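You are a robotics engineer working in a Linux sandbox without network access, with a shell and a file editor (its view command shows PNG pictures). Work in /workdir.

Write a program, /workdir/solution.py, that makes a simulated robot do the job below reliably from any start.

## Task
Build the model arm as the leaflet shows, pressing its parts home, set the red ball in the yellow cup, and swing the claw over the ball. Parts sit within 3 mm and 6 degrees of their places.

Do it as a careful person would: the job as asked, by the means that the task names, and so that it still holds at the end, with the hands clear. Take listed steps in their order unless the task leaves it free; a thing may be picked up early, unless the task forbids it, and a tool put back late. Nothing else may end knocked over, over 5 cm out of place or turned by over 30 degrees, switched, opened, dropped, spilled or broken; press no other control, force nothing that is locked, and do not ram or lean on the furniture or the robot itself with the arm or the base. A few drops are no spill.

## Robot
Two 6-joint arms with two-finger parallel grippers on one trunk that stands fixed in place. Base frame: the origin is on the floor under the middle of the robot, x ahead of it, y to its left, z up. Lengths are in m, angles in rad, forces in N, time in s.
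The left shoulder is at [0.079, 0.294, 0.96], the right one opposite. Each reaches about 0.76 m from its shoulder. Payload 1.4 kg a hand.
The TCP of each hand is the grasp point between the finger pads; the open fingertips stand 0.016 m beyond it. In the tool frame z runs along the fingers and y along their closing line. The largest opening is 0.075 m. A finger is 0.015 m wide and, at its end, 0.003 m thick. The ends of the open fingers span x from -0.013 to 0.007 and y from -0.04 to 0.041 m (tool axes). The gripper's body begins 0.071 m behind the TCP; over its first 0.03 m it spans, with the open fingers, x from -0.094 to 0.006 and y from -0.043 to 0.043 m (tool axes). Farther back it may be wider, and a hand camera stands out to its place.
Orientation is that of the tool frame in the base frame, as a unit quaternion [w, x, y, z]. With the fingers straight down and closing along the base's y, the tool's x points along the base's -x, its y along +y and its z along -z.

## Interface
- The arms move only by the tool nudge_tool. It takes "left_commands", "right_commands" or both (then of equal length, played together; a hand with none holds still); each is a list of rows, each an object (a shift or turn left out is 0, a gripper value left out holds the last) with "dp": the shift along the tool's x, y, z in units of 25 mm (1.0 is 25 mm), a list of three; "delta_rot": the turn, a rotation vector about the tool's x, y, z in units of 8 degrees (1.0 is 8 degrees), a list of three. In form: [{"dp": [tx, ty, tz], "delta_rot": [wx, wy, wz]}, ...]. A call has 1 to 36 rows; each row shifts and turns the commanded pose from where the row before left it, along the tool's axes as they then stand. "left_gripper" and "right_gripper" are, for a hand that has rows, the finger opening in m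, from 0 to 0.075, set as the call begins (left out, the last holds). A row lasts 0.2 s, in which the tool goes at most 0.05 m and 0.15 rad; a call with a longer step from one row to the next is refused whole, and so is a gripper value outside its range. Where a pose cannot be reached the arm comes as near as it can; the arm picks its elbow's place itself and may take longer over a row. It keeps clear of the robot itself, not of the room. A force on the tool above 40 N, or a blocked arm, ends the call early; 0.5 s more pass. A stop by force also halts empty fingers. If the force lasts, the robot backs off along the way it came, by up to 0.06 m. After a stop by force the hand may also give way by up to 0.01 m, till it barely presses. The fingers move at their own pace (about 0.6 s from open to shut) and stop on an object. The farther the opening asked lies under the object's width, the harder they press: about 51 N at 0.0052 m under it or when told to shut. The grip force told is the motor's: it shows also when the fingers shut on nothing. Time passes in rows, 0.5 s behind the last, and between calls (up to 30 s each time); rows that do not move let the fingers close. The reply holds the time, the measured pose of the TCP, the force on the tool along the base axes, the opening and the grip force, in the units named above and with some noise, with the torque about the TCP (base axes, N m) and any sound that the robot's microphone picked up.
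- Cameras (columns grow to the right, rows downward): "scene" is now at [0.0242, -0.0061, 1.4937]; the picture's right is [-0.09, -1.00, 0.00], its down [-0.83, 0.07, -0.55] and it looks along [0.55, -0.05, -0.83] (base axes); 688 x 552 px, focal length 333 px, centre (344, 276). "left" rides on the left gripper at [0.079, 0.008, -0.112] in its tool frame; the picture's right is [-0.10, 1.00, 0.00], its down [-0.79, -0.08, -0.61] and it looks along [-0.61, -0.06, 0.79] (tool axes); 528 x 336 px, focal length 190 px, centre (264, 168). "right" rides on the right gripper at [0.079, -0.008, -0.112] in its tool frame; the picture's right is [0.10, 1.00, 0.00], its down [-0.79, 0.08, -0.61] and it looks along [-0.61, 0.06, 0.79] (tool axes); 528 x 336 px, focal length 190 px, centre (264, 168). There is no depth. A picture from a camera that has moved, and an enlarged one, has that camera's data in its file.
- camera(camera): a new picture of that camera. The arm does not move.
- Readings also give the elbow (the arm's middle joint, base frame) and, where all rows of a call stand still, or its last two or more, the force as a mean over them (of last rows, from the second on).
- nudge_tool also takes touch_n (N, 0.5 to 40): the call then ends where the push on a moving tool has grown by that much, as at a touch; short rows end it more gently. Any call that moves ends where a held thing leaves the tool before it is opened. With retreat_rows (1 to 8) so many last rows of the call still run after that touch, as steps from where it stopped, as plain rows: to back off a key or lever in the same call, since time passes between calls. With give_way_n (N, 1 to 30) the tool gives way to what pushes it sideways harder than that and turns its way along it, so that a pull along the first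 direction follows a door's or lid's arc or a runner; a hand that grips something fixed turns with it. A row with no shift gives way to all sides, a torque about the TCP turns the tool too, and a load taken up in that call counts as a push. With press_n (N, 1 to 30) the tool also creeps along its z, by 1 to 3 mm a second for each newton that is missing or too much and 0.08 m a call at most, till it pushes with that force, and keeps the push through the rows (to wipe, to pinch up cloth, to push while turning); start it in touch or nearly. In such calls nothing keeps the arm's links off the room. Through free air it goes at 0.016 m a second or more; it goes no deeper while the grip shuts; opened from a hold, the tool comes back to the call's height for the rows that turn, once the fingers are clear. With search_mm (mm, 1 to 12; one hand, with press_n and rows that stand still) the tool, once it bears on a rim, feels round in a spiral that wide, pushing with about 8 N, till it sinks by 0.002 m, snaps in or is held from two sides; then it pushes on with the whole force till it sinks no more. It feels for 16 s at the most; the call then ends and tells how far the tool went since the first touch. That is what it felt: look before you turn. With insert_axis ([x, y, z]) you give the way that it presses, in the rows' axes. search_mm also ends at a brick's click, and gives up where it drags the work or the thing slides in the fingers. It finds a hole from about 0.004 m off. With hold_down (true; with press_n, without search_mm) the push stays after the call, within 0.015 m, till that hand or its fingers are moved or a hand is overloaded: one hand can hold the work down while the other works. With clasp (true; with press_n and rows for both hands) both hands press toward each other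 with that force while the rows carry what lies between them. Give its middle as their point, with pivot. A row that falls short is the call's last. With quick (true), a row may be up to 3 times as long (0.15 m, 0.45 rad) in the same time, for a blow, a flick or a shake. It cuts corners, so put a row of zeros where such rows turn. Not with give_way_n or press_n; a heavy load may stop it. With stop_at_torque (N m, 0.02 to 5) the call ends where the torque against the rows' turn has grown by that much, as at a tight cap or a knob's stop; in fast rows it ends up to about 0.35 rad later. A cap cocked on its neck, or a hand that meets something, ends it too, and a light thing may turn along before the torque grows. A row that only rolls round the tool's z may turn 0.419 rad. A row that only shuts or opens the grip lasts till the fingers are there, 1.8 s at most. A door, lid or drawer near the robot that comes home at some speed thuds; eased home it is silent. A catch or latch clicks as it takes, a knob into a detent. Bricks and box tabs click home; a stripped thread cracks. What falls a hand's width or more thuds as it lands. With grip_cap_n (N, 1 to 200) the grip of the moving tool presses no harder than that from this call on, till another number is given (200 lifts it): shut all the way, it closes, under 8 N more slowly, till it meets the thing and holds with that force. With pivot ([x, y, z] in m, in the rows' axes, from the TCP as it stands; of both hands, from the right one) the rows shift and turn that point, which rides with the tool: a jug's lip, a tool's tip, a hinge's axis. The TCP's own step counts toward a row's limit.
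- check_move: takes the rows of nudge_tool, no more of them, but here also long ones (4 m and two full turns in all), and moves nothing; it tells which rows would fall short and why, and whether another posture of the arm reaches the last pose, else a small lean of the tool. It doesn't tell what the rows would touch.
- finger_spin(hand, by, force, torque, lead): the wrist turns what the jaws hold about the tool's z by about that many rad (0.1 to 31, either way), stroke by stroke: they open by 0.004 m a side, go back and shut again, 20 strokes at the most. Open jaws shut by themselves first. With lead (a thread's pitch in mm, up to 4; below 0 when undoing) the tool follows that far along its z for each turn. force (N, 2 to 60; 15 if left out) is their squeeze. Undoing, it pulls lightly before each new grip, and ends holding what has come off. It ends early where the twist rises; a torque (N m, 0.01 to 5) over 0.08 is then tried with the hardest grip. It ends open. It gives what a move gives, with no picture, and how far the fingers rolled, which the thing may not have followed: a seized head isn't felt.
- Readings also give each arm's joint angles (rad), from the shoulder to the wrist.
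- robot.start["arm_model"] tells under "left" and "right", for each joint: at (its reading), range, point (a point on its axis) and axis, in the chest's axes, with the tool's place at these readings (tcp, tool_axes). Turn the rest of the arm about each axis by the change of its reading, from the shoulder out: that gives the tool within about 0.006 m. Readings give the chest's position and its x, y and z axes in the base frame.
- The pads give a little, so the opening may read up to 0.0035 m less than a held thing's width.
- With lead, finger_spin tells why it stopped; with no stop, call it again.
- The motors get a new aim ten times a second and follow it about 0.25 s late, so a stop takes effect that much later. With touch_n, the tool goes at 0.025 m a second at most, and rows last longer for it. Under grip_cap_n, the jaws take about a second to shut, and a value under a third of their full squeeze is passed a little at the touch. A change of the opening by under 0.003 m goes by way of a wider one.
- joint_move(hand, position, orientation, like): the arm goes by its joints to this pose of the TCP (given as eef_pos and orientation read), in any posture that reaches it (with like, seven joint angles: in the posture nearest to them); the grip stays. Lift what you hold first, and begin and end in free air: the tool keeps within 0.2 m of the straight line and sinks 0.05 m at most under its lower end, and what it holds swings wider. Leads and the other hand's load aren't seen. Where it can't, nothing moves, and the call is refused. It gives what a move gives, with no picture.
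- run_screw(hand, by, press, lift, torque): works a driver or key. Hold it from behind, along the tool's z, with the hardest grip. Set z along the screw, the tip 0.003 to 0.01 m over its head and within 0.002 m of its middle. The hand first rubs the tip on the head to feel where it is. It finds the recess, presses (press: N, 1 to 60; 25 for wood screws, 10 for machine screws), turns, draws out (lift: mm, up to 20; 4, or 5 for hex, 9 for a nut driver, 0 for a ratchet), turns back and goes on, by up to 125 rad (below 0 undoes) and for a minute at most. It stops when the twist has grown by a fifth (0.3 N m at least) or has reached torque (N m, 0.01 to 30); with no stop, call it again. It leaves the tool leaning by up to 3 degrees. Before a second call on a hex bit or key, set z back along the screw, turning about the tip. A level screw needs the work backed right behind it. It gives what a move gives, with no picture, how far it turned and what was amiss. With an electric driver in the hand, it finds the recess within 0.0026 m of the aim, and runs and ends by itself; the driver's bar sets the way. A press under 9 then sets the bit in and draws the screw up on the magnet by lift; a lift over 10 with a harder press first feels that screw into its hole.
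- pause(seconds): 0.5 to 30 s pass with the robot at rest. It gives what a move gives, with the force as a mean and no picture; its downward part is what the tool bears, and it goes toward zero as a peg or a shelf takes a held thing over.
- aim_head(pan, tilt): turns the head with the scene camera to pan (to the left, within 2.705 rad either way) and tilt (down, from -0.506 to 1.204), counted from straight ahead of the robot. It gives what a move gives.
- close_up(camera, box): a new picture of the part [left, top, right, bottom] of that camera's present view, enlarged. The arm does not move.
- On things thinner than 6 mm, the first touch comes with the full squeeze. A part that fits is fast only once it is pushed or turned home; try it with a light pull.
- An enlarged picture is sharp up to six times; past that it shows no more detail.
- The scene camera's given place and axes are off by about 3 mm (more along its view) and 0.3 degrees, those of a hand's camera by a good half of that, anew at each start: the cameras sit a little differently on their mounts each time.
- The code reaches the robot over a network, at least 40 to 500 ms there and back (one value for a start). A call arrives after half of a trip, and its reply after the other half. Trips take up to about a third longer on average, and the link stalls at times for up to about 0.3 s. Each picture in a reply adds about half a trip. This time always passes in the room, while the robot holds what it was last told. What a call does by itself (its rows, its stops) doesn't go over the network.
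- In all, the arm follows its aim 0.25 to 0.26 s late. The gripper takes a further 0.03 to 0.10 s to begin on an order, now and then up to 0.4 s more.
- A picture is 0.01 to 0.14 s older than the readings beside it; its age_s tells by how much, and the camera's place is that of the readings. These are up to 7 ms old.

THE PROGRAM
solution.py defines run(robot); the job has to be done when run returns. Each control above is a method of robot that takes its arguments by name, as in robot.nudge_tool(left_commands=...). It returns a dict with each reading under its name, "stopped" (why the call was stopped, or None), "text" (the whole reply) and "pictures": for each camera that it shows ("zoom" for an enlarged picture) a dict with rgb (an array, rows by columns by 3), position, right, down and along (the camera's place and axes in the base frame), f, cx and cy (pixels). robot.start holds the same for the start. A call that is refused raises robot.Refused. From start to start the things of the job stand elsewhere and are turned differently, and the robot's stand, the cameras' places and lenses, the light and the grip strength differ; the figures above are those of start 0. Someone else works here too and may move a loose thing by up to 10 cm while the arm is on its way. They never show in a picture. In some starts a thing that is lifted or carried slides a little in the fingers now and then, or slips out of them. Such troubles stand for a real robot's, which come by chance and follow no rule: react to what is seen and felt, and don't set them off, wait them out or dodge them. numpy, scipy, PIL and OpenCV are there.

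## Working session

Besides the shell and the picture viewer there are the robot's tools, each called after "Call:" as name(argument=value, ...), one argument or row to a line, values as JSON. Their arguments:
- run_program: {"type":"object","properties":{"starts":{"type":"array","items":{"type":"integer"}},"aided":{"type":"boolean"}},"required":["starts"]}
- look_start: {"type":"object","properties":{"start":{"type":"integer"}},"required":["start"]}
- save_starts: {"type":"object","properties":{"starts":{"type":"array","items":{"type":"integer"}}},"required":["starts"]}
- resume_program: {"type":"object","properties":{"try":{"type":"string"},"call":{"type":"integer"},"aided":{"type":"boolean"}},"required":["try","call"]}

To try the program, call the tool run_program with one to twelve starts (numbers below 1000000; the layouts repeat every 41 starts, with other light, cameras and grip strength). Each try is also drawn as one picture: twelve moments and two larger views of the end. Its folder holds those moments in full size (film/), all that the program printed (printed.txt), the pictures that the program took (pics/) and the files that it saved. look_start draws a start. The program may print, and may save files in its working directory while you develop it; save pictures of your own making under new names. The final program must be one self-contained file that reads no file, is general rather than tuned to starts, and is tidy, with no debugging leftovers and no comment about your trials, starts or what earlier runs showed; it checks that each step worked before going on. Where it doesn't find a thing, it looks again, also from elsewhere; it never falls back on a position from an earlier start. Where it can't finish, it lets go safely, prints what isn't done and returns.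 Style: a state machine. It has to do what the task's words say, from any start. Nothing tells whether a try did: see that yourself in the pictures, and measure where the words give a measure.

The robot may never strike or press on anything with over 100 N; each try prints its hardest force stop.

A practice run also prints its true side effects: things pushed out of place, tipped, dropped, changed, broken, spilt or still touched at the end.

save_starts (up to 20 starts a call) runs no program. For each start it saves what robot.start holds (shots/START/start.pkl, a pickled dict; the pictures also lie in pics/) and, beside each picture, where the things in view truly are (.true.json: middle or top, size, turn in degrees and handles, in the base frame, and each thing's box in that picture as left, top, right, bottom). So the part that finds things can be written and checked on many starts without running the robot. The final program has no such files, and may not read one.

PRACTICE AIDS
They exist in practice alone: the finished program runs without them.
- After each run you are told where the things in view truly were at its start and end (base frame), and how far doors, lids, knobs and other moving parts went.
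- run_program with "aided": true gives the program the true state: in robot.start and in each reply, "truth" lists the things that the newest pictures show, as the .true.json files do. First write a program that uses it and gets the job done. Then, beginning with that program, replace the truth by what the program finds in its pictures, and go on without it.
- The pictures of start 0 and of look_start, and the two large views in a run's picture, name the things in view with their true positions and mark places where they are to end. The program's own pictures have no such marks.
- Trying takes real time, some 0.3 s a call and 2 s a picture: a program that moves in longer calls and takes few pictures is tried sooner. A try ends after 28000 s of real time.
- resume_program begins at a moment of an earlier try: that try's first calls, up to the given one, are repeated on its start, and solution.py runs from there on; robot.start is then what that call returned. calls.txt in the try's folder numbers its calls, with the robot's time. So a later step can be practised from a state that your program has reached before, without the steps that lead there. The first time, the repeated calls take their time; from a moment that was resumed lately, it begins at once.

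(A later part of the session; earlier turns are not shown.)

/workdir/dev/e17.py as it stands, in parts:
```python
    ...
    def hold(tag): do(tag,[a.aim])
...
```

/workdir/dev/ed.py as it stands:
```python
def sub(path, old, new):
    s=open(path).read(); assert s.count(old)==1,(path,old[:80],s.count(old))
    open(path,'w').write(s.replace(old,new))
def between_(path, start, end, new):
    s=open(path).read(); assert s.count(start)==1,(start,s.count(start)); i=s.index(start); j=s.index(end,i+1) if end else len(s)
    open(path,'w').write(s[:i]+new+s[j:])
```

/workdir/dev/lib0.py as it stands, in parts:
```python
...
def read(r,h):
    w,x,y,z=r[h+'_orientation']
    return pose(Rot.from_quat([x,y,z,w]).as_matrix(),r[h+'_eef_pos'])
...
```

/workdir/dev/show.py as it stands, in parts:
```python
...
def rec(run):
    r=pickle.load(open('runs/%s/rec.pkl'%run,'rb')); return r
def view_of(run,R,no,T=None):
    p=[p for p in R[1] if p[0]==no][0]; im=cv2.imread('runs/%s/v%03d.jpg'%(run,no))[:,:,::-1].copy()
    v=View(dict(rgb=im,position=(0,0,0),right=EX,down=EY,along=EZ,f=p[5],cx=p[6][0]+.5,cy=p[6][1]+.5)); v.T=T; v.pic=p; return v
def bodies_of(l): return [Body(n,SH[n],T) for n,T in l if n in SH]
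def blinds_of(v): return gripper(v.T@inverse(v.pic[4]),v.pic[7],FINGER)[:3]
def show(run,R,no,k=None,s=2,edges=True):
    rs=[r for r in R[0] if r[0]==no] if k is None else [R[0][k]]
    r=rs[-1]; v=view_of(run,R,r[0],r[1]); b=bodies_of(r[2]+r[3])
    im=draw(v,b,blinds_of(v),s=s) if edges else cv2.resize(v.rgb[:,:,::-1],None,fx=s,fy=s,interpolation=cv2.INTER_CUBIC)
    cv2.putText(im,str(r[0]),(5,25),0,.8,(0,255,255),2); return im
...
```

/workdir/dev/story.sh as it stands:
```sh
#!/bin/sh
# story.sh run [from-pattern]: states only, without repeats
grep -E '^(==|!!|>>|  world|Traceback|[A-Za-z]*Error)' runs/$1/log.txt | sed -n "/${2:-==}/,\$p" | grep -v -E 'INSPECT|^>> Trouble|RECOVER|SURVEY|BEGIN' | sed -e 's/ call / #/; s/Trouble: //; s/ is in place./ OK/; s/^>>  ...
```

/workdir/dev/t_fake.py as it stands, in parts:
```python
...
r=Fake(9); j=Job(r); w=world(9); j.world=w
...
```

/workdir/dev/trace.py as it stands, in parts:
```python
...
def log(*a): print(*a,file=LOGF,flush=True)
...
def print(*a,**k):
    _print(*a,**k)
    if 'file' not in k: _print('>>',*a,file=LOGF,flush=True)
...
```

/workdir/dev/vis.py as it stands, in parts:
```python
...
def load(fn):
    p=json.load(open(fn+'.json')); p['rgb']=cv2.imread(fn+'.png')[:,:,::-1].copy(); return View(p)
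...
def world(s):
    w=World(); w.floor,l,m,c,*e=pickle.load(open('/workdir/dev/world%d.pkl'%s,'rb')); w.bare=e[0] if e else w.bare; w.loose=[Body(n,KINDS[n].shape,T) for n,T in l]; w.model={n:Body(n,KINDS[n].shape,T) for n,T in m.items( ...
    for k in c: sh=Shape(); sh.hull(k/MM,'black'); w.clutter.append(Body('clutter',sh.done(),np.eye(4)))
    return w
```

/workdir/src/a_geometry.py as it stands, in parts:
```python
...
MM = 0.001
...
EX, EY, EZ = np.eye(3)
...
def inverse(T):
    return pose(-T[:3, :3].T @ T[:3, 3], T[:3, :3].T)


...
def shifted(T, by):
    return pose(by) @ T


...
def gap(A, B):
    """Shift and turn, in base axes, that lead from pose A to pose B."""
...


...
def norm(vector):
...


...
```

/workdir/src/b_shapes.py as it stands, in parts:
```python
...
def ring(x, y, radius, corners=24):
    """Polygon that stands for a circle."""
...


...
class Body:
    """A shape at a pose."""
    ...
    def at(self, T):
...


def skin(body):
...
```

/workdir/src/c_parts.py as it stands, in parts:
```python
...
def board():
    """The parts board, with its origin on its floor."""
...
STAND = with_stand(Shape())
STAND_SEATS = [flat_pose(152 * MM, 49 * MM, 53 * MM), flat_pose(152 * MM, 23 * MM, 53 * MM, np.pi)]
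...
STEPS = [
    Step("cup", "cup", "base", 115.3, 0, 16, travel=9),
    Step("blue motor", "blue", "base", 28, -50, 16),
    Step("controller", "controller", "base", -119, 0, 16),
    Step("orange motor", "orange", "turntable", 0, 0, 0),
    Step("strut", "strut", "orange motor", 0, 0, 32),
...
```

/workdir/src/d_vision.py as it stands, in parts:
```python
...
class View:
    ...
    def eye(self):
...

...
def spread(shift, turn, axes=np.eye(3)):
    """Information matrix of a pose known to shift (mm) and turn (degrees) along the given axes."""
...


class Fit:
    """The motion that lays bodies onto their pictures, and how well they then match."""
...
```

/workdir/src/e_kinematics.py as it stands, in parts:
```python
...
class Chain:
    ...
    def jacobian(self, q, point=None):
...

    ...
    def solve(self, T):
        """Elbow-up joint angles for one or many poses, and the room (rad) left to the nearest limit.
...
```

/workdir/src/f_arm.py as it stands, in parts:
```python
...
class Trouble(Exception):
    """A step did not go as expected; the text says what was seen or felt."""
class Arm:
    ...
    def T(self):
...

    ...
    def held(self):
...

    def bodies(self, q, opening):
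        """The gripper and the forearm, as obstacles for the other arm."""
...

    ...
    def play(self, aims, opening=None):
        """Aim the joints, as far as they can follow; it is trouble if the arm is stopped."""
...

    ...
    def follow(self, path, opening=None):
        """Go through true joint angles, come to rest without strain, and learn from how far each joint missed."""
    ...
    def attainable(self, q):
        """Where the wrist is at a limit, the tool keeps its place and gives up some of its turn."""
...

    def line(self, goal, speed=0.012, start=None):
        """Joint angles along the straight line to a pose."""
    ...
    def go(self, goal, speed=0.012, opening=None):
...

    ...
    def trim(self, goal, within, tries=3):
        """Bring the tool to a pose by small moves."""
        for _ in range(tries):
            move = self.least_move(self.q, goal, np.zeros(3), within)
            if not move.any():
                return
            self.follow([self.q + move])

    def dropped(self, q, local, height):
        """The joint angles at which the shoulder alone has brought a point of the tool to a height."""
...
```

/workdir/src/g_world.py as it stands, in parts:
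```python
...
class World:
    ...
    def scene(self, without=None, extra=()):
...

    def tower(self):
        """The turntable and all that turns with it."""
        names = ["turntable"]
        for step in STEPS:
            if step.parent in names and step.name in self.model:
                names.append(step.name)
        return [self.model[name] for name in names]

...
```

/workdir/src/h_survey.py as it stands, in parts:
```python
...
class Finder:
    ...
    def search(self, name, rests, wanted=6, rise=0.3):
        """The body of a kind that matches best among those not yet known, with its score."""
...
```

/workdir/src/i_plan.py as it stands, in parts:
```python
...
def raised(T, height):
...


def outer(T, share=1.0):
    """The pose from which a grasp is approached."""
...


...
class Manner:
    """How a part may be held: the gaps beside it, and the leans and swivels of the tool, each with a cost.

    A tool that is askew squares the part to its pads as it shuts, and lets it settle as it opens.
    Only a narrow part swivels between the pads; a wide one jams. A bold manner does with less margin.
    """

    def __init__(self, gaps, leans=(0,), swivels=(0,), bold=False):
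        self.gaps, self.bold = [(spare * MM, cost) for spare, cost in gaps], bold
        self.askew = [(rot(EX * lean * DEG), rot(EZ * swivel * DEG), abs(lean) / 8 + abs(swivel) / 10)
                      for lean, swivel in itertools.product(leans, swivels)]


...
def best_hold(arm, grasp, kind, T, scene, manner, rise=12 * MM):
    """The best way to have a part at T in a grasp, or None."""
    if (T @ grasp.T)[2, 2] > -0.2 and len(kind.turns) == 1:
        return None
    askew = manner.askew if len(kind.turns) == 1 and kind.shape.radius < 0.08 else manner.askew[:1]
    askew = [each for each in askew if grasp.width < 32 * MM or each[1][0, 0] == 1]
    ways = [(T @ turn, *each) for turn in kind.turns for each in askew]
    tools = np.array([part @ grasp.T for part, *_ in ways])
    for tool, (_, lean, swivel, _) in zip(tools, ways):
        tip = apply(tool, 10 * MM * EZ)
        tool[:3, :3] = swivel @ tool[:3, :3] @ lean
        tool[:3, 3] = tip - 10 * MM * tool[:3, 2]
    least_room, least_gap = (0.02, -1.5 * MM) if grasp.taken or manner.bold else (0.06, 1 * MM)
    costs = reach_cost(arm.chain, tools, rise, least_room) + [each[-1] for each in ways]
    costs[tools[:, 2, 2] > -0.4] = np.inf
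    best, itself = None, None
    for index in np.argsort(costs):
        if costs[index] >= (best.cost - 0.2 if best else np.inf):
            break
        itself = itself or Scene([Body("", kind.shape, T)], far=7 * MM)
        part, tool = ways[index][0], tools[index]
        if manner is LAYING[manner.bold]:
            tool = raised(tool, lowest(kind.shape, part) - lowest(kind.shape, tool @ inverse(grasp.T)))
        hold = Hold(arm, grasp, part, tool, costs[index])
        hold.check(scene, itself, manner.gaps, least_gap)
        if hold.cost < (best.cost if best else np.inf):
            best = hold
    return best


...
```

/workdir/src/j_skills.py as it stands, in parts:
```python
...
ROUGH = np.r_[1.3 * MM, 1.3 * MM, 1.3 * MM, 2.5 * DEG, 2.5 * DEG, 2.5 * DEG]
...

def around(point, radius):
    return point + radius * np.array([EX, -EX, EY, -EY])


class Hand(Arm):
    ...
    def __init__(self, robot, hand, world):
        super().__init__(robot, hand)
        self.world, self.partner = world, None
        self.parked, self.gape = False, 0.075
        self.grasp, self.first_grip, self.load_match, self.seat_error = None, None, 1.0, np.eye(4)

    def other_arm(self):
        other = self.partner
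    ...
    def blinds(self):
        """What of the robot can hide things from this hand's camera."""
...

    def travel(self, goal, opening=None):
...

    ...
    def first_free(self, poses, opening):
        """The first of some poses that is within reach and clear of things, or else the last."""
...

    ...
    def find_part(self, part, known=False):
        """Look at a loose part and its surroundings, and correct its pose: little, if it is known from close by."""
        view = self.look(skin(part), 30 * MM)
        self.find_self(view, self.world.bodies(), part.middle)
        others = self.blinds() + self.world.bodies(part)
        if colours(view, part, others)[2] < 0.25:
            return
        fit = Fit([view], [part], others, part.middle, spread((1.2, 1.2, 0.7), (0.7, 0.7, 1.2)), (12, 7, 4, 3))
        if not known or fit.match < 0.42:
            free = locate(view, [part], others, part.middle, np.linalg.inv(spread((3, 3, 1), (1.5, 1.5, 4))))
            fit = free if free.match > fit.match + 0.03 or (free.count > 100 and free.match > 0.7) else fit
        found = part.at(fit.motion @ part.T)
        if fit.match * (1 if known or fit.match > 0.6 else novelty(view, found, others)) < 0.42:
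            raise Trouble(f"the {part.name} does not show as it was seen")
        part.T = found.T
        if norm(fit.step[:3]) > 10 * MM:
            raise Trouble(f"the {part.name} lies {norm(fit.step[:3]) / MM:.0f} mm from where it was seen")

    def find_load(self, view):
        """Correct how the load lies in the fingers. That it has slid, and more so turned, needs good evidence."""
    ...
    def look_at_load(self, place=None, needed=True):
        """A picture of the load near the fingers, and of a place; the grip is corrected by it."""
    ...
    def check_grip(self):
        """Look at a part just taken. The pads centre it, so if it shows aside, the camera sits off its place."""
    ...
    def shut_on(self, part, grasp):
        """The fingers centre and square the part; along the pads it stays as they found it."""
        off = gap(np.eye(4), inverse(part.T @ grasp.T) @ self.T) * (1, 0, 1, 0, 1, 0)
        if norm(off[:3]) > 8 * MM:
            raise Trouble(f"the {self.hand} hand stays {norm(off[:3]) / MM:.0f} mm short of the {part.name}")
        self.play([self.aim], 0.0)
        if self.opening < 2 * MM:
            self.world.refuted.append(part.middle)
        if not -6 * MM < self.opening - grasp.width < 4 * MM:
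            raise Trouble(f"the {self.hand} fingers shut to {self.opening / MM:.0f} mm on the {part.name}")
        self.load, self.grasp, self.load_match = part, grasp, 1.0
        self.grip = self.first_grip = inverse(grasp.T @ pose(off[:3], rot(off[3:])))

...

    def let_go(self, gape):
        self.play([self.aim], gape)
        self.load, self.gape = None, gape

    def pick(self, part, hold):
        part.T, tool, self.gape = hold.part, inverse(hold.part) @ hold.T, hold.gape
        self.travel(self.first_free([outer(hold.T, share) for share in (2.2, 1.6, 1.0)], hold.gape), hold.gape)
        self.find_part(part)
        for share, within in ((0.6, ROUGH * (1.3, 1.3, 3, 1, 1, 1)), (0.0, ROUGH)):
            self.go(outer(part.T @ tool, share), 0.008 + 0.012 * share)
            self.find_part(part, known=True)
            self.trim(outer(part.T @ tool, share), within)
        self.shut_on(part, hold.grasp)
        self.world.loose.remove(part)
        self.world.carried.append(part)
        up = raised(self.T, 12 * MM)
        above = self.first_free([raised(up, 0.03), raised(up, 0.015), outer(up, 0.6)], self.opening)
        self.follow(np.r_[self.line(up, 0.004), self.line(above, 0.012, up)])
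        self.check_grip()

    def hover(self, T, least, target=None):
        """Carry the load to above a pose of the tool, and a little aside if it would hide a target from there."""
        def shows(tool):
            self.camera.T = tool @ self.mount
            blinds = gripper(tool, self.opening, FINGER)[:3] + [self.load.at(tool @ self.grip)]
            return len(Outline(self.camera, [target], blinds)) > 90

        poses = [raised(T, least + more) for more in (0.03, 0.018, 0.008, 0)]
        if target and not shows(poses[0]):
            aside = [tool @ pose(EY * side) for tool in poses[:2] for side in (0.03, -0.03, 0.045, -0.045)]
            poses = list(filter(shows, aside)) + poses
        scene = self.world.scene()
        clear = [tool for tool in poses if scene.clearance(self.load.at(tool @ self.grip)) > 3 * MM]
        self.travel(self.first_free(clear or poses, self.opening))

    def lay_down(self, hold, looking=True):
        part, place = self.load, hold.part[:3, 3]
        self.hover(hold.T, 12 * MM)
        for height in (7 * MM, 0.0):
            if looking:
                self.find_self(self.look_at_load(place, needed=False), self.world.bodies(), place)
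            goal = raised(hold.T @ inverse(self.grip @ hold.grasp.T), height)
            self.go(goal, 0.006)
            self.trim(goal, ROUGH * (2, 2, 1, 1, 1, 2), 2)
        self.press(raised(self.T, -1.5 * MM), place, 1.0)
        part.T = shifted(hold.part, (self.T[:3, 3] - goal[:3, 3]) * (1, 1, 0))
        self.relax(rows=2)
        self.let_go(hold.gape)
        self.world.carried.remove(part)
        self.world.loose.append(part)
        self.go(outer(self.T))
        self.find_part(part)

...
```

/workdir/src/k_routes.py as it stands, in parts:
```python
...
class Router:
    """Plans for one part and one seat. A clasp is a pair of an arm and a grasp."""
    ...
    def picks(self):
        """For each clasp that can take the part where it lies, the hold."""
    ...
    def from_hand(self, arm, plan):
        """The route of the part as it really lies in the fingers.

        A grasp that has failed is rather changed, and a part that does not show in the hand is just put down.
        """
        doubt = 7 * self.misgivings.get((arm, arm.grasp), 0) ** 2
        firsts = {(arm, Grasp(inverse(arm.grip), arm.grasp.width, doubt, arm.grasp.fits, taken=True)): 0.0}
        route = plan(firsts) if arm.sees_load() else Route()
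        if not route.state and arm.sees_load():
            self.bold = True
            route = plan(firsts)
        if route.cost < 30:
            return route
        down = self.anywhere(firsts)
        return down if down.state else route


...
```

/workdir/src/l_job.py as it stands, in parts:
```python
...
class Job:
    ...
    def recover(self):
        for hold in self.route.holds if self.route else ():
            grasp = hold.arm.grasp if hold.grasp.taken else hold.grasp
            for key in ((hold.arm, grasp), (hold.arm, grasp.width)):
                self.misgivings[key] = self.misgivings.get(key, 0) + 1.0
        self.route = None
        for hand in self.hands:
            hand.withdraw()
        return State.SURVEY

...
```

```bash
cd /workdir; for s in 35 76 30; do sh dev/story.sh 029_start$s 'right jaw OK\|The right jaw' | head -14; done; sh dev/story.sh 029_start77 | grep -B4 -A6 'no free way'
```

```text
   ok right jaw OK
== 873 #496 SWING  R(499,-331,135)t10/g38 c0.1 route 5.6
== 903 #510 PICK ball R(423,-454,-0)t10/g70 c0.1 route 5.2
== 921 #520 MOUNT ball R(355,-305,30)t9/g70 c0.1 route 5.1
!! there is no free way for the right arm
  world leaf(628,18,131) boar(442,130,34) missing [] swing 29.2
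== 929 #532 STAGE ball R(372,-40,5)t10/g70 c0.1 route 9.5
== 957 #542 SWING  R(492,-323,135)t10/g38 c0.1 route 1.3
== 990 #558 PICK ball R(372,-39,5)t0/g70 c0.0 route 1.1
== 1006 #568 MOUNT ball R(354,-305,30)t0/g70 c0.1 route 0.1
   ok ball OK
== 1023 #580 SWING  R(495,-327,135)t10/g38 c0.1 route 0.2
== 1061 #598 VERIFY  
   ok model is built, and the claw stands 0.0 degrees off the cup.
   ok right jaw OK
== 987 #558 PICK ball R(417,-455,-0)t20/g70 c0.1 route 5.5
== 1014 #568 MOUNT ball R(349,-306,31)t20/g70 c0.1 route 5.1
!! there is no free way for the right arm
  world leaf(623,17,131) missing ['board'] swing 19.7
== 1025 #580 STAGE ball R(332,-180,0)t20/g70 c0.2 route 9.9
== 1075 #592 SWING  R(486,-319,135)t10/g38 c0.0 route 1.5
== 1107 #606 PICK ball R(335,-178,-0)t0/g70 c0.0 route 1.1
== 1124 #618 MOUNT ball R(349,-306,31)t0/g70 c0.1 route 0.1
   ok ball OK
== 1143 #632 SWING  R(490,-328,135)t10/g38 c0.1 route 0.2
== 1179 #650 VERIFY  
   ok model is built, and the claw stands 0.0 degrees off the cup.
  world leaf(623,17,131) missing ['board'] swing 0.0
   ok right jaw OK
== 1158 #582 SWING  R(439,-232,135)t10/g38 c0.2 route 0.5
== 1191 #598 PICK ball R(441,-412,-0)t0/g70 c0.0 route 0.1
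== 1207 #607 MOUNT ball R(451,-95,32)t0/g70 c0.1 route 0.1
!! there is no free way for the right arm
  world leaf(627,72,132) boar(354,173,33) missing [] swing 42.2
== 1215 #619 STAGE ball R(332,80,5)t0/g70 c0.0 route 3.8
== 1254 #634 PICK ball L(332,78,5)t20/g70 c0.0 route 0.8
== 1285 #649 MOUNT ball L(451,-95,32)t19/g70 c0.5 route 0.5
   ok ball OK
== 1313 #667 SWING  R(431,-237,135)t10/g38 c0.5 route 0.6
== 1360 #691 VERIFY  
   ok model is built, and the claw stands 0.6 degrees off the cup.
  world leaf(627,72,132) boar(354,173,33) missing [] swing -0.6
== 1046 #468 MOUNT jaw R(625,-183,151)t44/g42 c0.2 route 0.2
   ok left jaw OK
== 1210 #560 PICK jaw R(621,-260,13)t29/g34L c1.7 route 15.1
== 1260 #572 STAGE jaw R(422,100,18)t23/g34 c0.1 route 11.2
!! there is no free way for the right arm
  world leaf(675,121,131) ball(436,-358,26) boar(490,236,33) missing [] swing 53.9
== 1279 #584 STAGE jaw R(422,100,18)t23/g34 c0.1 route 11.2
== 1327 #598 PICK jaw L(422,100,19)t12/g29 c1.0 route 8.1
== 1375 #611 HAND_OVER jaw L(438,70,160)t43/g23 c0.0 R(438,70,160)t57/g42 c0.0 route 7.2
== 1418 #631 MOUNT jaw R(608,-206,151)t39/g42 c0.2 route 0.2
   ok right jaw OK
```

```bash
cd /workdir; awk '/call 201 PICK/{p=1} p&&/RECOVER/{exit} p' runs/029_start71/log.txt | cut -c1-160; awk '/call 732 PICK/{p=1} p&&/RECOVER/{exit} p' runs/029_start71/log.txt | cut -c1-160; cat src/b_shapes.py | sed -n 20,75p
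```

```text
== 384 call 201 PICK strut R(500,96,5)t38/g38 c0.7 route 2.0
   398 r travel<pick<pick n20 at [504.8  49.  879.8] miss [1.1 -1.6 0.6 | 0.1 -0.2 0.1] w38.6 F [-7.0, -4.5, -2.2] 
     fit#53/166 find_self 15 [0.5 2.1 0.1 | 0.4 0.1 -0.1] m0.86 n1197
     fit#53/167 find_part strut [0.1 0.3 0.1 | -0.1 0.1 0.1] m0.81 n201
     fit#53/168 find_part strut [0.1 0.4 -0.0 | -0.2 0.2 -0.1] m0.81 n202
   401 r go<pick<pick n8 at [503.4  74.4 812.4] miss [-1.2 2.7 -1.7 | -0.1 -0.1 0.3] w38.6 F [1.8, 0.9, 0.2] 
     fit#54/169 find_self 15 [0.7 0.4 1.5 | 0.1 -0.0 -0.1] m0.83 n822
     fit#54/170 find_part strut [0.0 0.1 -0.0 | 0.1 0.2 0.1] m0.83 n175
   403 r trim<pick<pick n3 at [500.9  76.8 812.5] miss [1.4 0.1 -0.3 | 0.1 -0.3 -0.1] w38.6 F [4.0, 3.8, 0.3] 
   405 r go<pick<pick n7 at [500.   88.6 787.9] miss [0.7 -0.4 -3.5 | -0.5 0.0 -0.3] w38.6 F [-7.9, -5.5, 0.2] 
     fit#55/171 find_self 15 [-1.5 0.8 -0.4 | -0.1 0.1 0.1] m0.75 n540
     fit#55/172 find_part strut [0.0 -0.0 0.0 | 0.1 -0.1 -0.1] m0.74 n161
   406 r trim<pick<pick n3 at [503.1  89.9 788.1] miss [-2.5 -2.9 -3.4 | -0.3 0.6 -0.0] w38.6 F [-3.3, -2.0, 0.0] 
   408 r trim<pick<pick n3 at [503.6  90.  788.4] miss [-2.9 -1.8 -3.8 | -0.6 0.7 0.1] w38.6 F [-1.7, -1.4, -0.1] 
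   409 r trim<pick<pick n3 at [496.9  83.5 777.1] miss [4.1 4.5 7.4 | 0.8 -1.1 0.0] w38.6 F [-0.5, -0.6, -0.5] 
!! Trouble: the right hand stays 9 mm short of the strut
>> Trouble: the right hand stays 9 mm short of the strut.
== 1251 call 732 PICK boom R(385,156,5)t20/g38 c1.2 route 5.7
   1268 r travel<pick<pick n11 at [389.3 130.4 873.1] miss [0.5 -2.0 0.5 | -0.4 -0.0 0.2] w38.2 F [0.5, -0.1, -0.4] 
     fit#172/798 find_self 15 [1.2 1.2 0.3 | 0.2 -0.0 -0.3] m0.91 n658
     fit#172/799 find_part boom [0.2 -0.0 -0.0 | -0.0 -0.0 0.1] m0.97 n253
     fit#172/800 find_part boom [0.2 -0.0 -0.0 | -0.1 -0.1 0.1] m0.98 n253
   1271 r go<pick<pick n9 at [389.1 149.1 796. ] miss [-2.0 -4.1 0.5 | -0.4 0.1 0.3] w38.2 F [2.5, 3.5, -0.7] 
     fit#173/801 find_self 15 [-0.9 0.9 1.1 | 0.2 0.3 -0.2] m0.78 n618
     fit#173/802 find_part boom [0.1 0.1 0.0 | -0.0 -0.1 0.0] m0.90 n265
   1273 r trim<pick<pick n3 at [386.  143.8 794.3] miss [1.4 1.2 -0.1 | 0.3 -0.2 -0.1] w38.2 F [1.8, 2.1, 0.1] 
   1274 r trim<pick<pick n3 at [387.5 144.5 790.8] miss [-0.4 0.8 3.7 | 0.1 -0.2 0.2] w38.2 F [4.1, 5.2, 0.2] 
   1275 r trim<pick<pick n3 at [386.4 141.  791.6] miss [1.9 4.5 3.5 | 0.6 -0.5 0.1] w38.2 F [-0.4, -0.2, -1.2] 
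   1277 r go<pick<pick n7 at [392.5 158.5 776.8] miss [-6.3 -7.2 -9.1 | -1.8 1.5 0.1] w38.2 F [0.4, 1.6, -0.2] 
     fit#174/803 find_self 15 [0.7 -0.1 0.1 | 0.0 0.1 -0.3] m0.78 n588
     fit#174/804 find_part boom [-0.0 0.2 0.1 | 0.1 -0.2 -0.1] m0.89 n257
   1279 r trim<pick<pick n3 at [383.7 149.  764.2] miss [2.9 2.6 3.3 | 0.7 -0.5 -0.0] w38.2 F [1.4, 3.0, 2.8] ['stops so far: 1, the hardest at 40 N', 'stopped 
!! Trouble: the right arm was stopped: stopped in row 3 (right hand): the force on the tool passed its limit at 40 N (the readings are from after the stop); the
>> Trouble: the right arm was stopped: stopped in row 3 (right hand): the force on the tool passed its limit at 40 N (the readings are from after the stop); the


def rectangle(x0, x1, y0, y1):
    return np.array([(x0, y0), (x1, y0), (x1, y1), (x0, y1)], float)


def skin_of(solid):
    """Points along the edges of a solid, each with the radius that it stands for."""
    corners = solid["corners"]
    touches = corners @ solid["normals"].T > solid["offsets"] - solid["fillet"] - 1e-6
    if len(corners) > 16:
        points = corners[::3] if solid["radius"] > 12 * MM else corners[::6]
    else:
        points, step = [corners], np.clip(solid["radius"] / 5, 4 * MM, 12 * MM)
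        for i, j in zip(*np.nonzero(np.triu(touches.astype(int) @ touches.T >= 2, 1))):
            points.append(np.linspace(corners[i], corners[j], int(norm(corners[i] - corners[j]) / step) + 2)[1:-1])
        points = np.concatenate(points)
    return np.c_[points, np.full(len(points), solid["fillet"])]


class Shape:
    """A rigid thing. It is described in mm and kept in m."""

    def __init__(self, spacing=2.0):
        self.spacing = spacing
        self.solids = []
        self.rows = []
        self.ball = 0.0

    def edge(self, start, end, normals, fillet, kind, colour):
        count = int(norm(end - start) / self.spacing + 1.137)
        for share in (np.arange(count) + 0.5) / count:
            self.rows.append(np.r_[(start + share * (end - start)) * MM, unit(end - start), normals[0],
                                   normals[1], fillet * MM, kind, len(self.solids), COLOURS[colour]])

    def solid(self, corners, normals, fillet, colour):
        corners = np.asarray(corners) * MM
        middle = (corners.min(0) + corners.max(0)) / 2
        self.solids.append({
            "normals": normals, "offsets": (corners @ normals.T).max(0) + fillet * MM,
            "middle": middle, "radius": np.linalg.norm(corners - middle, axis=1).max() + fillet * MM,
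            "corners": corners, "fillet": fillet * MM, "colour": COLOURS[colour]})

    def hull(self, corners, colour):
        """A solid that hides and blocks, but whose edges are not looked for."""
        normals = np.unique(ConvexHull(corners).equations[:, :3].round(5), axis=0)
        self.solid(corners, normals, 0.0, colour)

    def prism(self, polygon, low, high, colour, fillet=0.0, axes=np.eye(3), seams=()):
        """A counter-clockwise convex polygon drawn out along the third of the axes.

        The sides named in seams join another solid, and have no edges of their own.
        """
        polygon = np.asarray(polygon, float)
        sides = unit(np.roll(polygon, -1, 0) - polygon)[:, ::-1] * (1, -1)
        before = np.roll(sides, 1, 0)
```

```bash
cd /workdir; sed -n 130,187p src/b_shapes.py; cat dev/ed.py; cat dev/t_fake.py | head -70
```

```text
            towards = solid["middle"] - origin
            near = np.flatnonzero(towards @ towards - (rays @ towards) ** 2 < solid["radius"] ** 2)
            if not len(near):
                continue
            slope = rays[near] @ solid["normals"].T
            reach = (solid["offsets"] - solid["normals"] @ origin) / np.where(slope == 0, 1e-12, slope)
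            enter = np.where(slope < 0, reach, 0).max(1)
            hit = (enter < np.where(slope >= 0, reach, np.inf).min(1)) & (enter < depth[near])
            depth[near[hit]], which[near[hit]] = enter[hit], index
        return depth, which

    def distance(self, points):
        """Lower bound of the distance from each point to the shape, below zero inside."""
        return np.min([(points @ s["normals"].T - s["offsets"]).max(1) for s in self.solids], axis=0)

    def contour(self, eye):
        """The edge samples that can show from eye: rows of the table, points and outward normals."""
        table = self.edges
        if self.ball:
            sight = unit(eye - self.middle)
            across = unit(np.cross(sight, (0.3, 0.5, 0.1)))
            circle = ring(0, 0, 1, 60) @ np.array([across, np.cross(sight, across)])
            sine = self.ball / norm(eye - self.middle)
            out = unit(circle) * np.sqrt(1 - sine ** 2) + sight * sine
            table = np.zeros((60, 18))
            table[:, 12:14], table[:, 15:] = (self.ball, SMOOTH), self.solids[0]["colour"]
            return table, self.middle + self.ball * out, out, np.ones(60, bool)
        sight = unit(eye - table[:, :3])
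        first, second = (table[:, 6:9] * sight).sum(1), (table[:, 9:12] * sight).sum(1)
        rim = (first > 0) != (second > 0)
        keep = rim | ((np.minimum(first, second) > 0.12) & (table[:, 13] != SMOOTH))
        keep &= 1 - (table[:, 3:6] * sight).sum(1) ** 2 > (0.6 * (np.arange(len(keep)) * 0.618 % 1)) ** 2
        table, sight, rim = table[keep], sight[keep], rim[keep]
        mean = unit(table[:, 6:9] + table[:, 9:12])
        out = unit(np.cross(table[:, 3:6], sight))
        out *= np.where(rim & ((out * mean).sum(1) < 0), -1, 1)[:, None]
        return table, table[:, :3] + table[:, 12:13] * np.where(rim[:, None], out, mean), out, rim


SHARP, SMOOTH, MARK = 0, 1, 2


class Body:
    """A shape at a pose."""

    def __init__(self, name, shape, T=None):
        self.name, self.shape, self.T = name, shape, T

    @property
    def middle(self):
        return apply(self.T, self.shape.middle)

    def at(self, T):
        return Body(self.name, self.shape, T)


def skin(body):
    return apply(body.T, body.shape.skin[:, :3])
def sub(path, old, new):
    s=open(path).read(); assert s.count(old)==1,(path,old[:80],s.count(old))
    open(path,'w').write(s.replace(old,new))
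def between_(path, start, end, new):
    s=open(path).read(); assert s.count(start)==1,(start,s.count(start)); i=s.index(start); j=s.index(end,i+1) if end else len(s)
    open(path,'w').write(s[:i]+new+s[j:])
exec(open('dev/vis.py').read())
class Fake:
    class Refused(Exception): pass
    def __init__(s,n): s.start=pickle.load(open('shots/%d/start.pkl'%n,'rb')); s.r=dict(s.start); s.T={h:rd(s.start,h) for h in('left','right')}; s.rows=0
    def reply(s):
        for h,T in s.T.items():
            x,y,z,w=Rotation.from_matrix(T[:3,:3]).as_quat(); s.r[h+'_eef_pos']=T[:3,3]; s.r[h+'_orientation']=[w,x,y,z]
        s.r['stopped']=None; s.r['text']=''; return dict(s.r)
    def nudge_tool(s,**k):
        for h in s.T:
            for row in k.get(h+'_commands',[]): s.T[h]=s.T[h]@pose(np.array(row['dp'])*.025,rot(np.array(row['delta_rot'])*8*DEG)); s.rows+=1
            if h+'_gripper' in k: s.r[h+'_width']=max(k[h+'_gripper'],.02)
        return s.reply()
    def joint_move(s,hand,position,orientation): s.T[hand]=rd({'_eef_pos':position,'_orientation':orientation},''); return s.reply()
r=Fake(9); j=Job(r); w=world(9); j.world=w
for h in j.hands: h.world=w; h.jump(PARKED); h.parked=True; h.band*=0; h.FRICTION=h.band
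w.model=w.imagined(STEPS[:5]).model; boom=[b for b in w.loose if b.name=='boom'][0]; w.loose=[b for b in w.loose if b.name in('board','leaflet')]
st=STEPS[5]; R=Router(w,j.hands,boom,st,{}); m=R.mounts(R.clasps)
for (a,g),route in sorted(m.items(),key=lambda p:p[1].cost)[:4]:
    hold,=route.holds; a.load=boom; a.grasp=g; a.grip=inverse(g.T); a.opening=.02; r.r[a.hand+'_width']=.02; t=time.time()
    a.hover(hold.T,.022,w.model['strut']); print(a.hand,np.degrees(np.arccos(-hold.T[2,2])),gap(hold.T,a.T)*1000,time.time()-t)
    a.go(raised(hold.T,.016)); print(a.find_pegs(st,w.seat(st)),a.height_over(w.seat(st))); a.wiggle(a.T,a.T[:3,3],3,.002); a.grip_anew(w.seat(st),.03); print(a.press_home(st,w.seat(st)),a.is_fast()); a.load=None; a.go(raised(a.T,.05)); a.park()
```

```bash
cd /workdir; export OMP_NUM_THREADS=1 OPENBLAS_NUM_THREADS=1; cat > dev/t_stand.py <<'E'
exec(open('dev/show.py').read().split("if __name__")[0])
import glob,re
for f in sorted(glob.glob('runs/02[489]_start*/log.txt')):
    run=f.split('/')[1]; on=False; R=None
    for l in open(f):
        if l.startswith('=='): on=bool(re.search(r'PICK jaw [LR]\([-\d]+,[-\d]+,[56]\d\)',l)); d=l.split()[6] if on else ''
        m=on and re.match(r'\s+fit#(\d+)/(\d+) find_load',l)
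        if m:
            on=False; R=R or rec(run); r=R[0][int(m[2])]; v=view_of(run,R,r[0],r[1]); held=bodies_of(r[2])[0]; others=bodies_of(r[3]); board=[b for b in others if b.name=='board'][0]; others=[b for b in others if b is not board]+[held]+blinds_of(v)
            seat=min((board.T@s for s in STAND_SEATS),key=lambda T:norm(T[:2,3]-held.T[:2,3])); out=[]
            for shape in (board,Body('stand',STAND,board.T)):
              for lift in (0,6,12,18):
                ft=Fit([v],[shape],others,seat[:3,3],spread((2,2,4),1.5),(12,7,4,3),np.r_[EZ*lift*MM,0,0,0]); out.append('%.0f:%.2f/%d'%(ft.step[2]/MM,ft.match,ft.count))
              out.append('|')
            print(run[1:3],run[9:],r[0],d.split(')')[1],'h%.0f'%((held.T[2,3]-seat[2,3])/MM),' '.join(out))
E
python3 dev/t_stand.py
```

```text
24 20 128 t20/g42 h40 1:0.85/124 1:0.85/129 7:0.40/157 10:0.27/163 | 1:0.77/80 1:0.77/80 8:0.21/114 9:0.19/121 |
24 20 135 t20/g42 h43 1:0.92/208 1:0.92/208 3:0.66/198 8:0.63/191 | 1:0.78/133 1:0.78/133 3:0.51/121 9:0.33/116 |
24 23 113 t38/g42 h41 1:0.83/148 6:0.31/163 11:0.32/182 15:0.28/181 | 0:0.81/141 6:0.29/163 11:0.27/178 16:0.29/183 |
24 24 101 t60/g42 h43 0:0.85/104 5:0.51/105 11:0.40/120 17:0.15/139 | 1:0.88/129 5:0.38/121 11:0.25/125 15:0.22/114 |
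24 25 124 t59/g30 h36 -0:0.80/106 3:0.70/125 6:0.65/127 15:0.32/131 | -0:0.93/76 4:0.76/78 2:0.64/65 11:0.66/68 |
24 26 115 t59/g30 h36 -1:0.78/118 2:0.57/118 10:0.61/115 14:0.55/106 | -2:0.81/73 5:0.67/79 8:0.70/83 4:0.49/79 |
24 26 137 t50/g42 h32 -0:0.84/167 6:0.38/162 12:0.35/162 18:0.41/160 | -0:0.80/153 6:0.25/153 12:0.24/150 17:0.24/153 |
24 29 112 t50/g42 h42 -0:0.94/168 2:0.84/165 8:0.74/172 11:0.59/171 | -1:0.89/100 4:0.67/102 6:0.69/103 12:0.50/116 |
28 33 125 t38/g42 h43 0:0.87/193 3:0.74/191 8:0.61/191 7:0.61/179 | 0:0.70/121 3:0.52/128 4:0.44/133 13:0.35/128 |
28 39 100 t50/g42 h5 -1:0.46/130 6:0.49/130 12:0.56/126 17:0.24/140 | -1:0.20/124 5:0.21/119 12:0.29/121 16:0.23/135 |
28 40 130 t35/g42 h43 -0:0.91/201 6:0.70/195 9:0.59/199 11:0.56/199 | 0:0.74/127 3:0.47/138 10:0.32/140 12:0.34/140 |
29 35 120 t20/g42 h37 0:0.91/198 0:0.91/198 8:0.71/187 8:0.70/186 | 0:0.76/122 0:0.76/122 3:0.53/116 0:0.73/120 |
29 61 116 t19/g42 h37 -0:0.86/127 0:0.70/130 8:0.35/165 14:0.24/153 | -1:0.82/79 -1:0.82/79 8:0.12/126 15:0.13/141 |
29 61 123 t20/g42 h40 -0:0.83/196 -0:0.82/197 1:0.65/195 6:0.57/184 | -0:0.63/125 -0:0.63/125 3:0.37/117 1:0.30/106 |
29 76 127 t12/g42L h25 4:0.61/161 8:0.71/160 13:0.74/164 13:0.73/164 | 2:0.22/65 10:0.25/101 8:0.36/102 13:0.45/106 |
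29 80 102 t50/g42 h42 0:0.88/154 4:0.55/156 11:0.52/157 14:0.39/154 | 0:0.85/144 4:0.44/150 11:0.30/156 16:0.20/155 |
29 81 109 t30/g42 h44 0:0.91/207 0:0.92/207 9:0.67/209 11:0.63/197 | 0:0.83/139 0:0.82/139 11:0.42/138 16:0.40/126 |
```

```bash
cd /workdir; export OMP_NUM_THREADS=1 OPENBLAS_NUM_THREADS=1; python3 - <<'E'
exec(open('dev/ed.py').read())
J='src/j_skills.py'
sub(J,'''            fit = free if free.match > fit.match + 0.03 or (free.count > 100 and free.match > 0.7) else fit
        found = part.at(fit.motion @ part.T)
''','''            fit = free if free.match > fit.match + 0.03 or (free.count > 100 and free.match > 0.7) else fit
        for shift in lengthwise(part) if fit.match < 0.8 else ():
            slid = Fit([view], [part.at(shifted(part.T, shift))], others, part.middle + shift, spread((4, 4, 1), 1.5),
                       (20, 12, 7, 4, 3))
            if slid.match > max(fit.match + 0.08, 0.6) and slid.count > 0.8 * fit.count:
                part.T = slid.motion @ shifted(part.T, shift)
                raise Trouble(f"the {part.name} lies {norm(shift) / MM:.0f} mm from where it was seen")
        found = part.at(fit.motion @ part.T)
''')
sub(J,'''def around(point, radius):''','''def lengthwise(part):
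    """Shifts of a part along its length, under which its long edges would still meet their pictures."""
    points = skin(part) * (1, 1, 0)
    along = np.linalg.svd(points - points.mean(0), full_matrices=False)[2][0]
    return [side * shift * along for shift in np.arange(14 * MM, 0.6 * part.shape.radius, 12 * MM) for side in (1, -1)]


def around(point, radius):''')
E
grep -n "def shifted" -A6 src/a_geometry.py; grep -n "def ring" -A5 src/b_shapes.py; grep -n "STAND" src/*.py
```

```text
57:def shifted(T, by):
58-    return pose(by) @ T
59-
60-
61-def twist(step, centre):
62-    """The motion that shifts by step[:3] and turns by step[3:] about centre."""
63-    turn = rot(step[3:])
15:def ring(x, y, radius, corners=24):
16-    """Polygon that stands for a circle."""
17-    angles = np.arange(corners) * 2 * np.pi / corners
18-    radius = radius * 2 / (1 + np.cos(np.pi / corners))
19-    return np.c_[x + radius * np.cos(angles), y + radius * np.sin(angles)]
20-
src/c_parts.py:290:STAND = with_stand(Shape())
src/c_parts.py:291:STAND_SEATS = [flat_pose(152 * MM, 49 * MM, 53 * MM), flat_pose(152 * MM, 23 * MM, 53 * MM, np.pi)]
src/h_survey.py:61:    return [Body("jaw", KINDS["jaw"].shape, board.T @ seat) for seat in STAND_SEATS]
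src/h_survey.py:150:        fit = Fit([self.view], [Body("stand", STAND, board.T)], known, board.middle,
```

```bash
cd /workdir; export OMP_NUM_THREADS=1 OPENBLAS_NUM_THREADS=1; python3 - <<'E'
exec(open('dev/ed.py').read())
J='src/j_skills.py'
between_(J,'''        for shift in lengthwise(part) if fit''','''        found = part.at(fit.motion @ part.T)
''','''        for shift in lengthwise(part) if fit.match < 0.8 else ():
            slid = Fit([view], [part], others, part.middle, spread((12, 12, 1), 1.5), (20, 12, 7, 4, 3),
                       np.r_[shift, 0, 0, 0])
            fit = slid if slid.match > max(fit.match + 0.08, 0.6) and slid.count > 0.8 * fit.count else fit
''')
sub(J,'''        self.grasp, self.first_grip, self.load_match, self.seat_error = None, None, 1.0, np.eye(4)
''','''        self.grasp, self.first_grip, self.load_match, self.seat_error = None, None, 1.0, np.eye(4)
        self.failures = 0
''')
sub(J,'''        self.load, self.grasp, self.load_match = part, grasp, 1.0
''','''        self.load, self.grasp, self.load_match, self.failures = part, grasp, 1.0, 0
''')
between_(J,'''    def let_go(self, gape):''','''    def hover(self''','''    def let_go(self, gape):
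        self.play([self.aim], gape)
        self.load, self.gape = None, gape

    def leave_loose(self, gape):
        part = self.load
        self.let_go(gape)
        self.world.carried.remove(part)
        self.world.loose.append(part)

    def draw_off(self, board, gape):
        """Wiggle the load up off the pegs of the board's stand. If it jams on them, let it down and grip it anew."""
        start, seat = self.T, self.held.T[:3, 3]
        circles = [*ring(0, 0, 0.8 * MM, 8)] * 2 + [(0, 0)] * 4
        spiral = np.array([shifted(start, (x, y, (turn + 1) * 1.1 * MM)) for turn, (x, y) in enumerate(circles)])
        for _ in range(3):
            self.follow([self.attainable(q) for q in self.chain.solve(spiral)[0]])
            view = self.look_at_load(seat, needed=False)
            others = self.blinds() + [self.held] + self.world.bodies(board)
            fits = [Fit([view], [board], others, seat, spread((2, 2, 4), 1.5), (12, 7, 4, 3),
                        np.r_[EZ * lift * MM, 0, 0, 0]) for lift in (0, 6, 12, 18)]
            lifted = max(fits, key=lambda fit: fit.match + 0.03 * (fit is fits[0])).step[2]
            if lifted < 4 * MM and self.T[2, 3] > start[2, 3] + 12 * MM:
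                return
            self.go(start, 0.004)
            self.play([self.aim], gape)
            self.trim(start, ROUGH)
            self.play([self.aim], 0.0)
        self.leave_loose(gape)
        raise Trouble("the jaw sticks on the pegs of its stand")

    def pick(self, part, hold):
        part.T, tool, self.gape = hold.part, inverse(hold.part) @ hold.T, hold.gape
        self.travel(self.first_free([outer(hold.T, share) for share in (2.2, 1.6, 1.0)], hold.gape), hold.gape)
        self.find_part(part)
        for share, within in ((0.6, ROUGH * (1.3, 1.3, 3, 1, 1, 1)), (0.0, ROUGH)):
            self.go(outer(part.T @ tool, share), 0.008 + 0.012 * share)
            self.find_part(part, known=True)
            self.trim(outer(part.T @ tool, share), within, 3 if share else 4)
        self.shut_on(part, hold.grasp)
        self.world.loose.remove(part)
        self.world.carried.append(part)
        up = raised(self.T, 12 * MM)
        for board in self.world.stands_under(part):
            self.draw_off(board, hold.gape)
            up = raised(self.T, 2 * MM)
        above = self.first_free([raised(up, 0.03), raised(up, 0.015), outer(up, 0.6)], self.opening)
        self.follow(np.r_[self.line(up, 0.004), self.line(above, 0.012, up)])
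        self.check_grip()

''')
sub(J,'''        self.let_go(hold.gape)
        self.world.carried.remove(part)
        self.world.loose.append(part)
        self.go(outer(self.T))
''','''        self.leave_loose(hold.gape)
        self.go(outer(self.T))
''')
sub('src/g_world.py','''    def tower(self):''','''    def stands_under(self, part):
        """The board, if the part sits on the pegs of its stand."""
        return [body for body in self.loose if body.name == "board"
                and any(norm(gap(body.T @ seat, part.T)[:3]) < 8 * MM for seat in STAND_SEATS)]

    def tower(self):''')
sub('src/i_plan.py','''    askew = manner.askew if len(kind.turns) == 1 and kind.shape.radius < 0.08 else manner.askew[:1]
''','''    on_pegs = T[2, 3] > scene.floor + 0.05 and T[2, 2] > 0.95
    askew = manner.askew if len(kind.turns) == 1 and kind.shape.radius < 0.08 and not on_pegs else manner.askew[:1]
''')
sub('src/i_plan.py','''    Only a narrow part swivels between the pads; a wide one jams. A bold manner does with less margin.
''','''    Only a narrow part swivels between the pads; a wide one jams, and so does one that sits on pegs.
    A bold manner does with less margin.
''')
sub('src/k_routes.py','''        doubt = 7 * self.misgivings.get((arm, arm.grasp), 0) ** 2
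''','''        doubt = 7 * arm.failures ** 2
''')
sub('src/l_job.py','''                self.misgivings[key] = self.misgivings.get(key, 0) + 1.0
''','''                self.misgivings[key] = self.misgivings.get(key, 0) + 1.0
            hold.arm.failures += 1
''')
sub('src/f_arm.py','''            self.follow([self.q + move])

    def dropped''','''            rows = int(norm(self.chain.jacobian(self.q)[:3] @ move) / (4 * MM)) + 1
            self.follow(np.linspace(self.q, self.q + move, rows + 1)[1:])

    def dropped''')
E
grep -n "misgivings" src/k_routes.py | head -30; cat mk.sh
```

```text
26:    def __init__(self, world, arms, part, step, misgivings, bold=False):
27:        self.world, self.arms, self.part, self.step, self.misgivings = world, arms, part, step, misgivings
39:        return grasp.cost + self.misgivings.get(clasp, 0) + self.misgivings.get((arm, grasp.width), 0)
275:def swing_route(world, arms, target, misgivings):
282:        price = grasp.cost + misgivings.get((arm, grasp), 0) + misgivings.get((arm, grasp.width), 0)
293:def fetching(world, arms, misgivings, bold):
299:        routers = [Router(world, arms, part, step, misgivings, bold) for part in world.loose if part.name == step.kind]
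309:            swing = swing_route(world, arms, angle, misgivings) if costs[angle] < route.cost - 1.2 else Route()
315:def next_route(world, arms, misgivings):
322:        return Router(world.imagined(steps[:index]), arms, part, steps[index], misgivings)
326:            router = Router(world, arms, arm.load, steps[0], misgivings)
338:                    picks = Router(world, arms, part, steps[0], misgivings, bold).picks()
342:    part, route = fetching(world, arms, misgivings, False)
344:        bolder = fetching(world, arms, misgivings, True)
#!/bin/sh
# mk.sh [dev files...] : concatenate sources (and dev files) into solution.py
cd /workdir; python3 - "$@" <<'P'
import sys,glob
open('solution.py','w').write('\n\n'.join(open(f).read().rstrip('\n')+'\n' for f in sorted(glob.glob('src/[a-z]_*.py'))+sys.argv[1:]))
P
python3 -m py_compile solution.py
```

```bash
cd /workdir; export OMP_NUM_THREADS=1 OPENBLAS_NUM_THREADS=1; ./mk.sh && python3 dev/lint.py | tail -5; cat dev/vis.py | head -20; cat > dev/t_new.py <<'E'
exec(open('dev/t_fake.py').read().split("w.model=w.imagined")[0])
exec(open('dev/show.py').read().split("exec(open('dev/vis.py').read())")[1].split("if __name__")[0])
# lengthwise on recorded picture
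R=rec('029_start71'); r=[x for x in R[0] if x[0]==77][-1]; v=view_of('029_start71',R,77,r[1]); a=j.hands[1]
boom=bodies_of(r[2])[0]; w.loose=[b for b in bodies_of(r[3]) if b.name not in('base','turntable')]+[boom]; w.model={}
a.look=lambda *k:v; a.find_self=lambda *k:True; a.blinds=lambda:blinds_of(v)
try: a.find_part(boom,True); print('no trouble')
except Trouble as e: print(e)
del a.look,a.find_self,a.blinds
# draw off
w=world(20); j.world=w
for h in j.hands: h.world=w
jaws=[b for b in w.loose if b.name=='jaw']; print([len(w.stands_under(b)) for b in jaws]); jaw=[b for b in jaws if w.stands_under(b)][0]
P=Router(w,j.hands,jaw,STEPS[9],{}).picks(); hold=min(P.values(),key=lambda h:h.cost+h.grasp.cost); a=hold.arm; print(len(P),[norm(gap(h.T,h.part@h.grasp.T)[3:]).round(2) for h in P.values()])
a.find_part=lambda *k,**o:None; a.check_grip=lambda:None; a.look_at_load=lambda *k,**o:v
a.pick(jaw,hold); print(gap(hold.T,a.T)*1000,a.load.name,len(w.carried))
E
python3 dev/t_new.py
```

```text
unused def stage 2895
unused def hand_over 2899
unused def verify 2920
unused def recover 2930
unused def give_up 2941
import sys,json,pickle,glob,os,time
for f in sorted(glob.glob('/workdir/src/[a-y]_*.py')): exec(compile(open(f).read(),f,'exec'))
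sys.path.insert(0,'/workdir/dev')
from mont import mont
np.set_printoptions(precision=2,suppress=True,linewidth=200)
def load(fn):
    p=json.load(open(fn+'.json')); p['rgb']=cv2.imread(fn+'.png')[:,:,::-1].copy(); return View(p)
def draw(v,bodies,others=(),s=2,crop=None,im=None):
    o=Outline(v,bodies,others,most=4000)
    im=cv2.resize(v.rgb[:,:,::-1],None,fx=s,fy=s,interpolation=cv2.INTER_CUBIC if s>=1 else cv2.INTER_AREA)
    for p,sg in zip(o.pixels,o.signed): cv2.circle(im,tuple(np.round(((p+.5)*s-.5)*16).astype(int)),14,(0,255,0) if sg else (255,0,255),-1,cv2.LINE_AA,4)
    if crop and len(o):
        a=np.maximum((o.pixels.min(0)-crop)*s,0).astype(int); b=((o.pixels.max(0)+crop)*s).astype(int); im=im[a[1]:b[1],a[0]:b[0]]
    return im
def sil(v,bodies,im,s=1):
    W,H=v.size; g=np.stack(np.meshgrid(np.arange(W),np.arange(H)),-1).reshape(-1,2).astype(float)
    o=v.cast(bodies,g)[2].reshape(H,W)
    for i in range(len(bodies)):
        for c in cv2.findContours((o==i).astype(np.uint8),cv2.RETR_LIST,1)[0]: cv2.polylines(im,[((c+.5)*s).astype(np.int32)],True,(0,255,255),1)
    return im
the boom lies 31 mm from where it was seenTraceback (most recent call last):
  File "/workdir/dev/t_new.py", line 11, in <module>
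    w=world(20); j.world=w
  File "<string>", line 39, in world
FileNotFoundError: [Errno 2] No such file or directory: '/workdir/dev/world20.pkl'
```

```bash
cd /workdir; export OMP_NUM_THREADS=1 OPENBLAS_NUM_THREADS=1; sed -i 's/world(20)/world(13)/' dev/t_new.py; python3 dev/t_new.py; python3 dev/lint.py | grep -v "unused def"; ./mk.sh dev/trace.py; cp -r src bak/src030
```

```text
the boom lies 31 mm from where it was seen
[1, 1]
Traceback (most recent call last):
  File "/workdir/dev/t_new.py", line 14, in <module>
    P=Router(w,j.hands,jaw,STEPS[9],{}).picks(); hold=min(P.values(),key=lambda h:h.cost+h.grasp.cost); a=hold.arm; print(len(P),[norm(gap(h.T,h.part@h.grasp.T)[3:]).round(2) for h in P.values()])
                                                                                                                                  ^^^^^^^^^^^^^^^^^^^^^^^^^^^^^^^^^^^^^^^^^
AttributeError: 'float' object has no attribute 'round'
```

```bash
cd /workdir; export OMP_NUM_THREADS=1 OPENBLAS_NUM_THREADS=1; sed -i 's/\[norm(gap(h.T,h.part@h.grasp.T)\[3:\]).round(2) for h in P.values()\]/max(norm(gap(h.T,h.part@h.grasp.T)[3:]) for h in P.values())/' dev/t_new.py; python3 dev/t_new.py
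```

```text
the boom lies 31 mm from where it was seen
[1, 1]
30 0.0
[ 0.69 -0.15 56.36 -2.03 -4.78 -1.08] jaw 1
```

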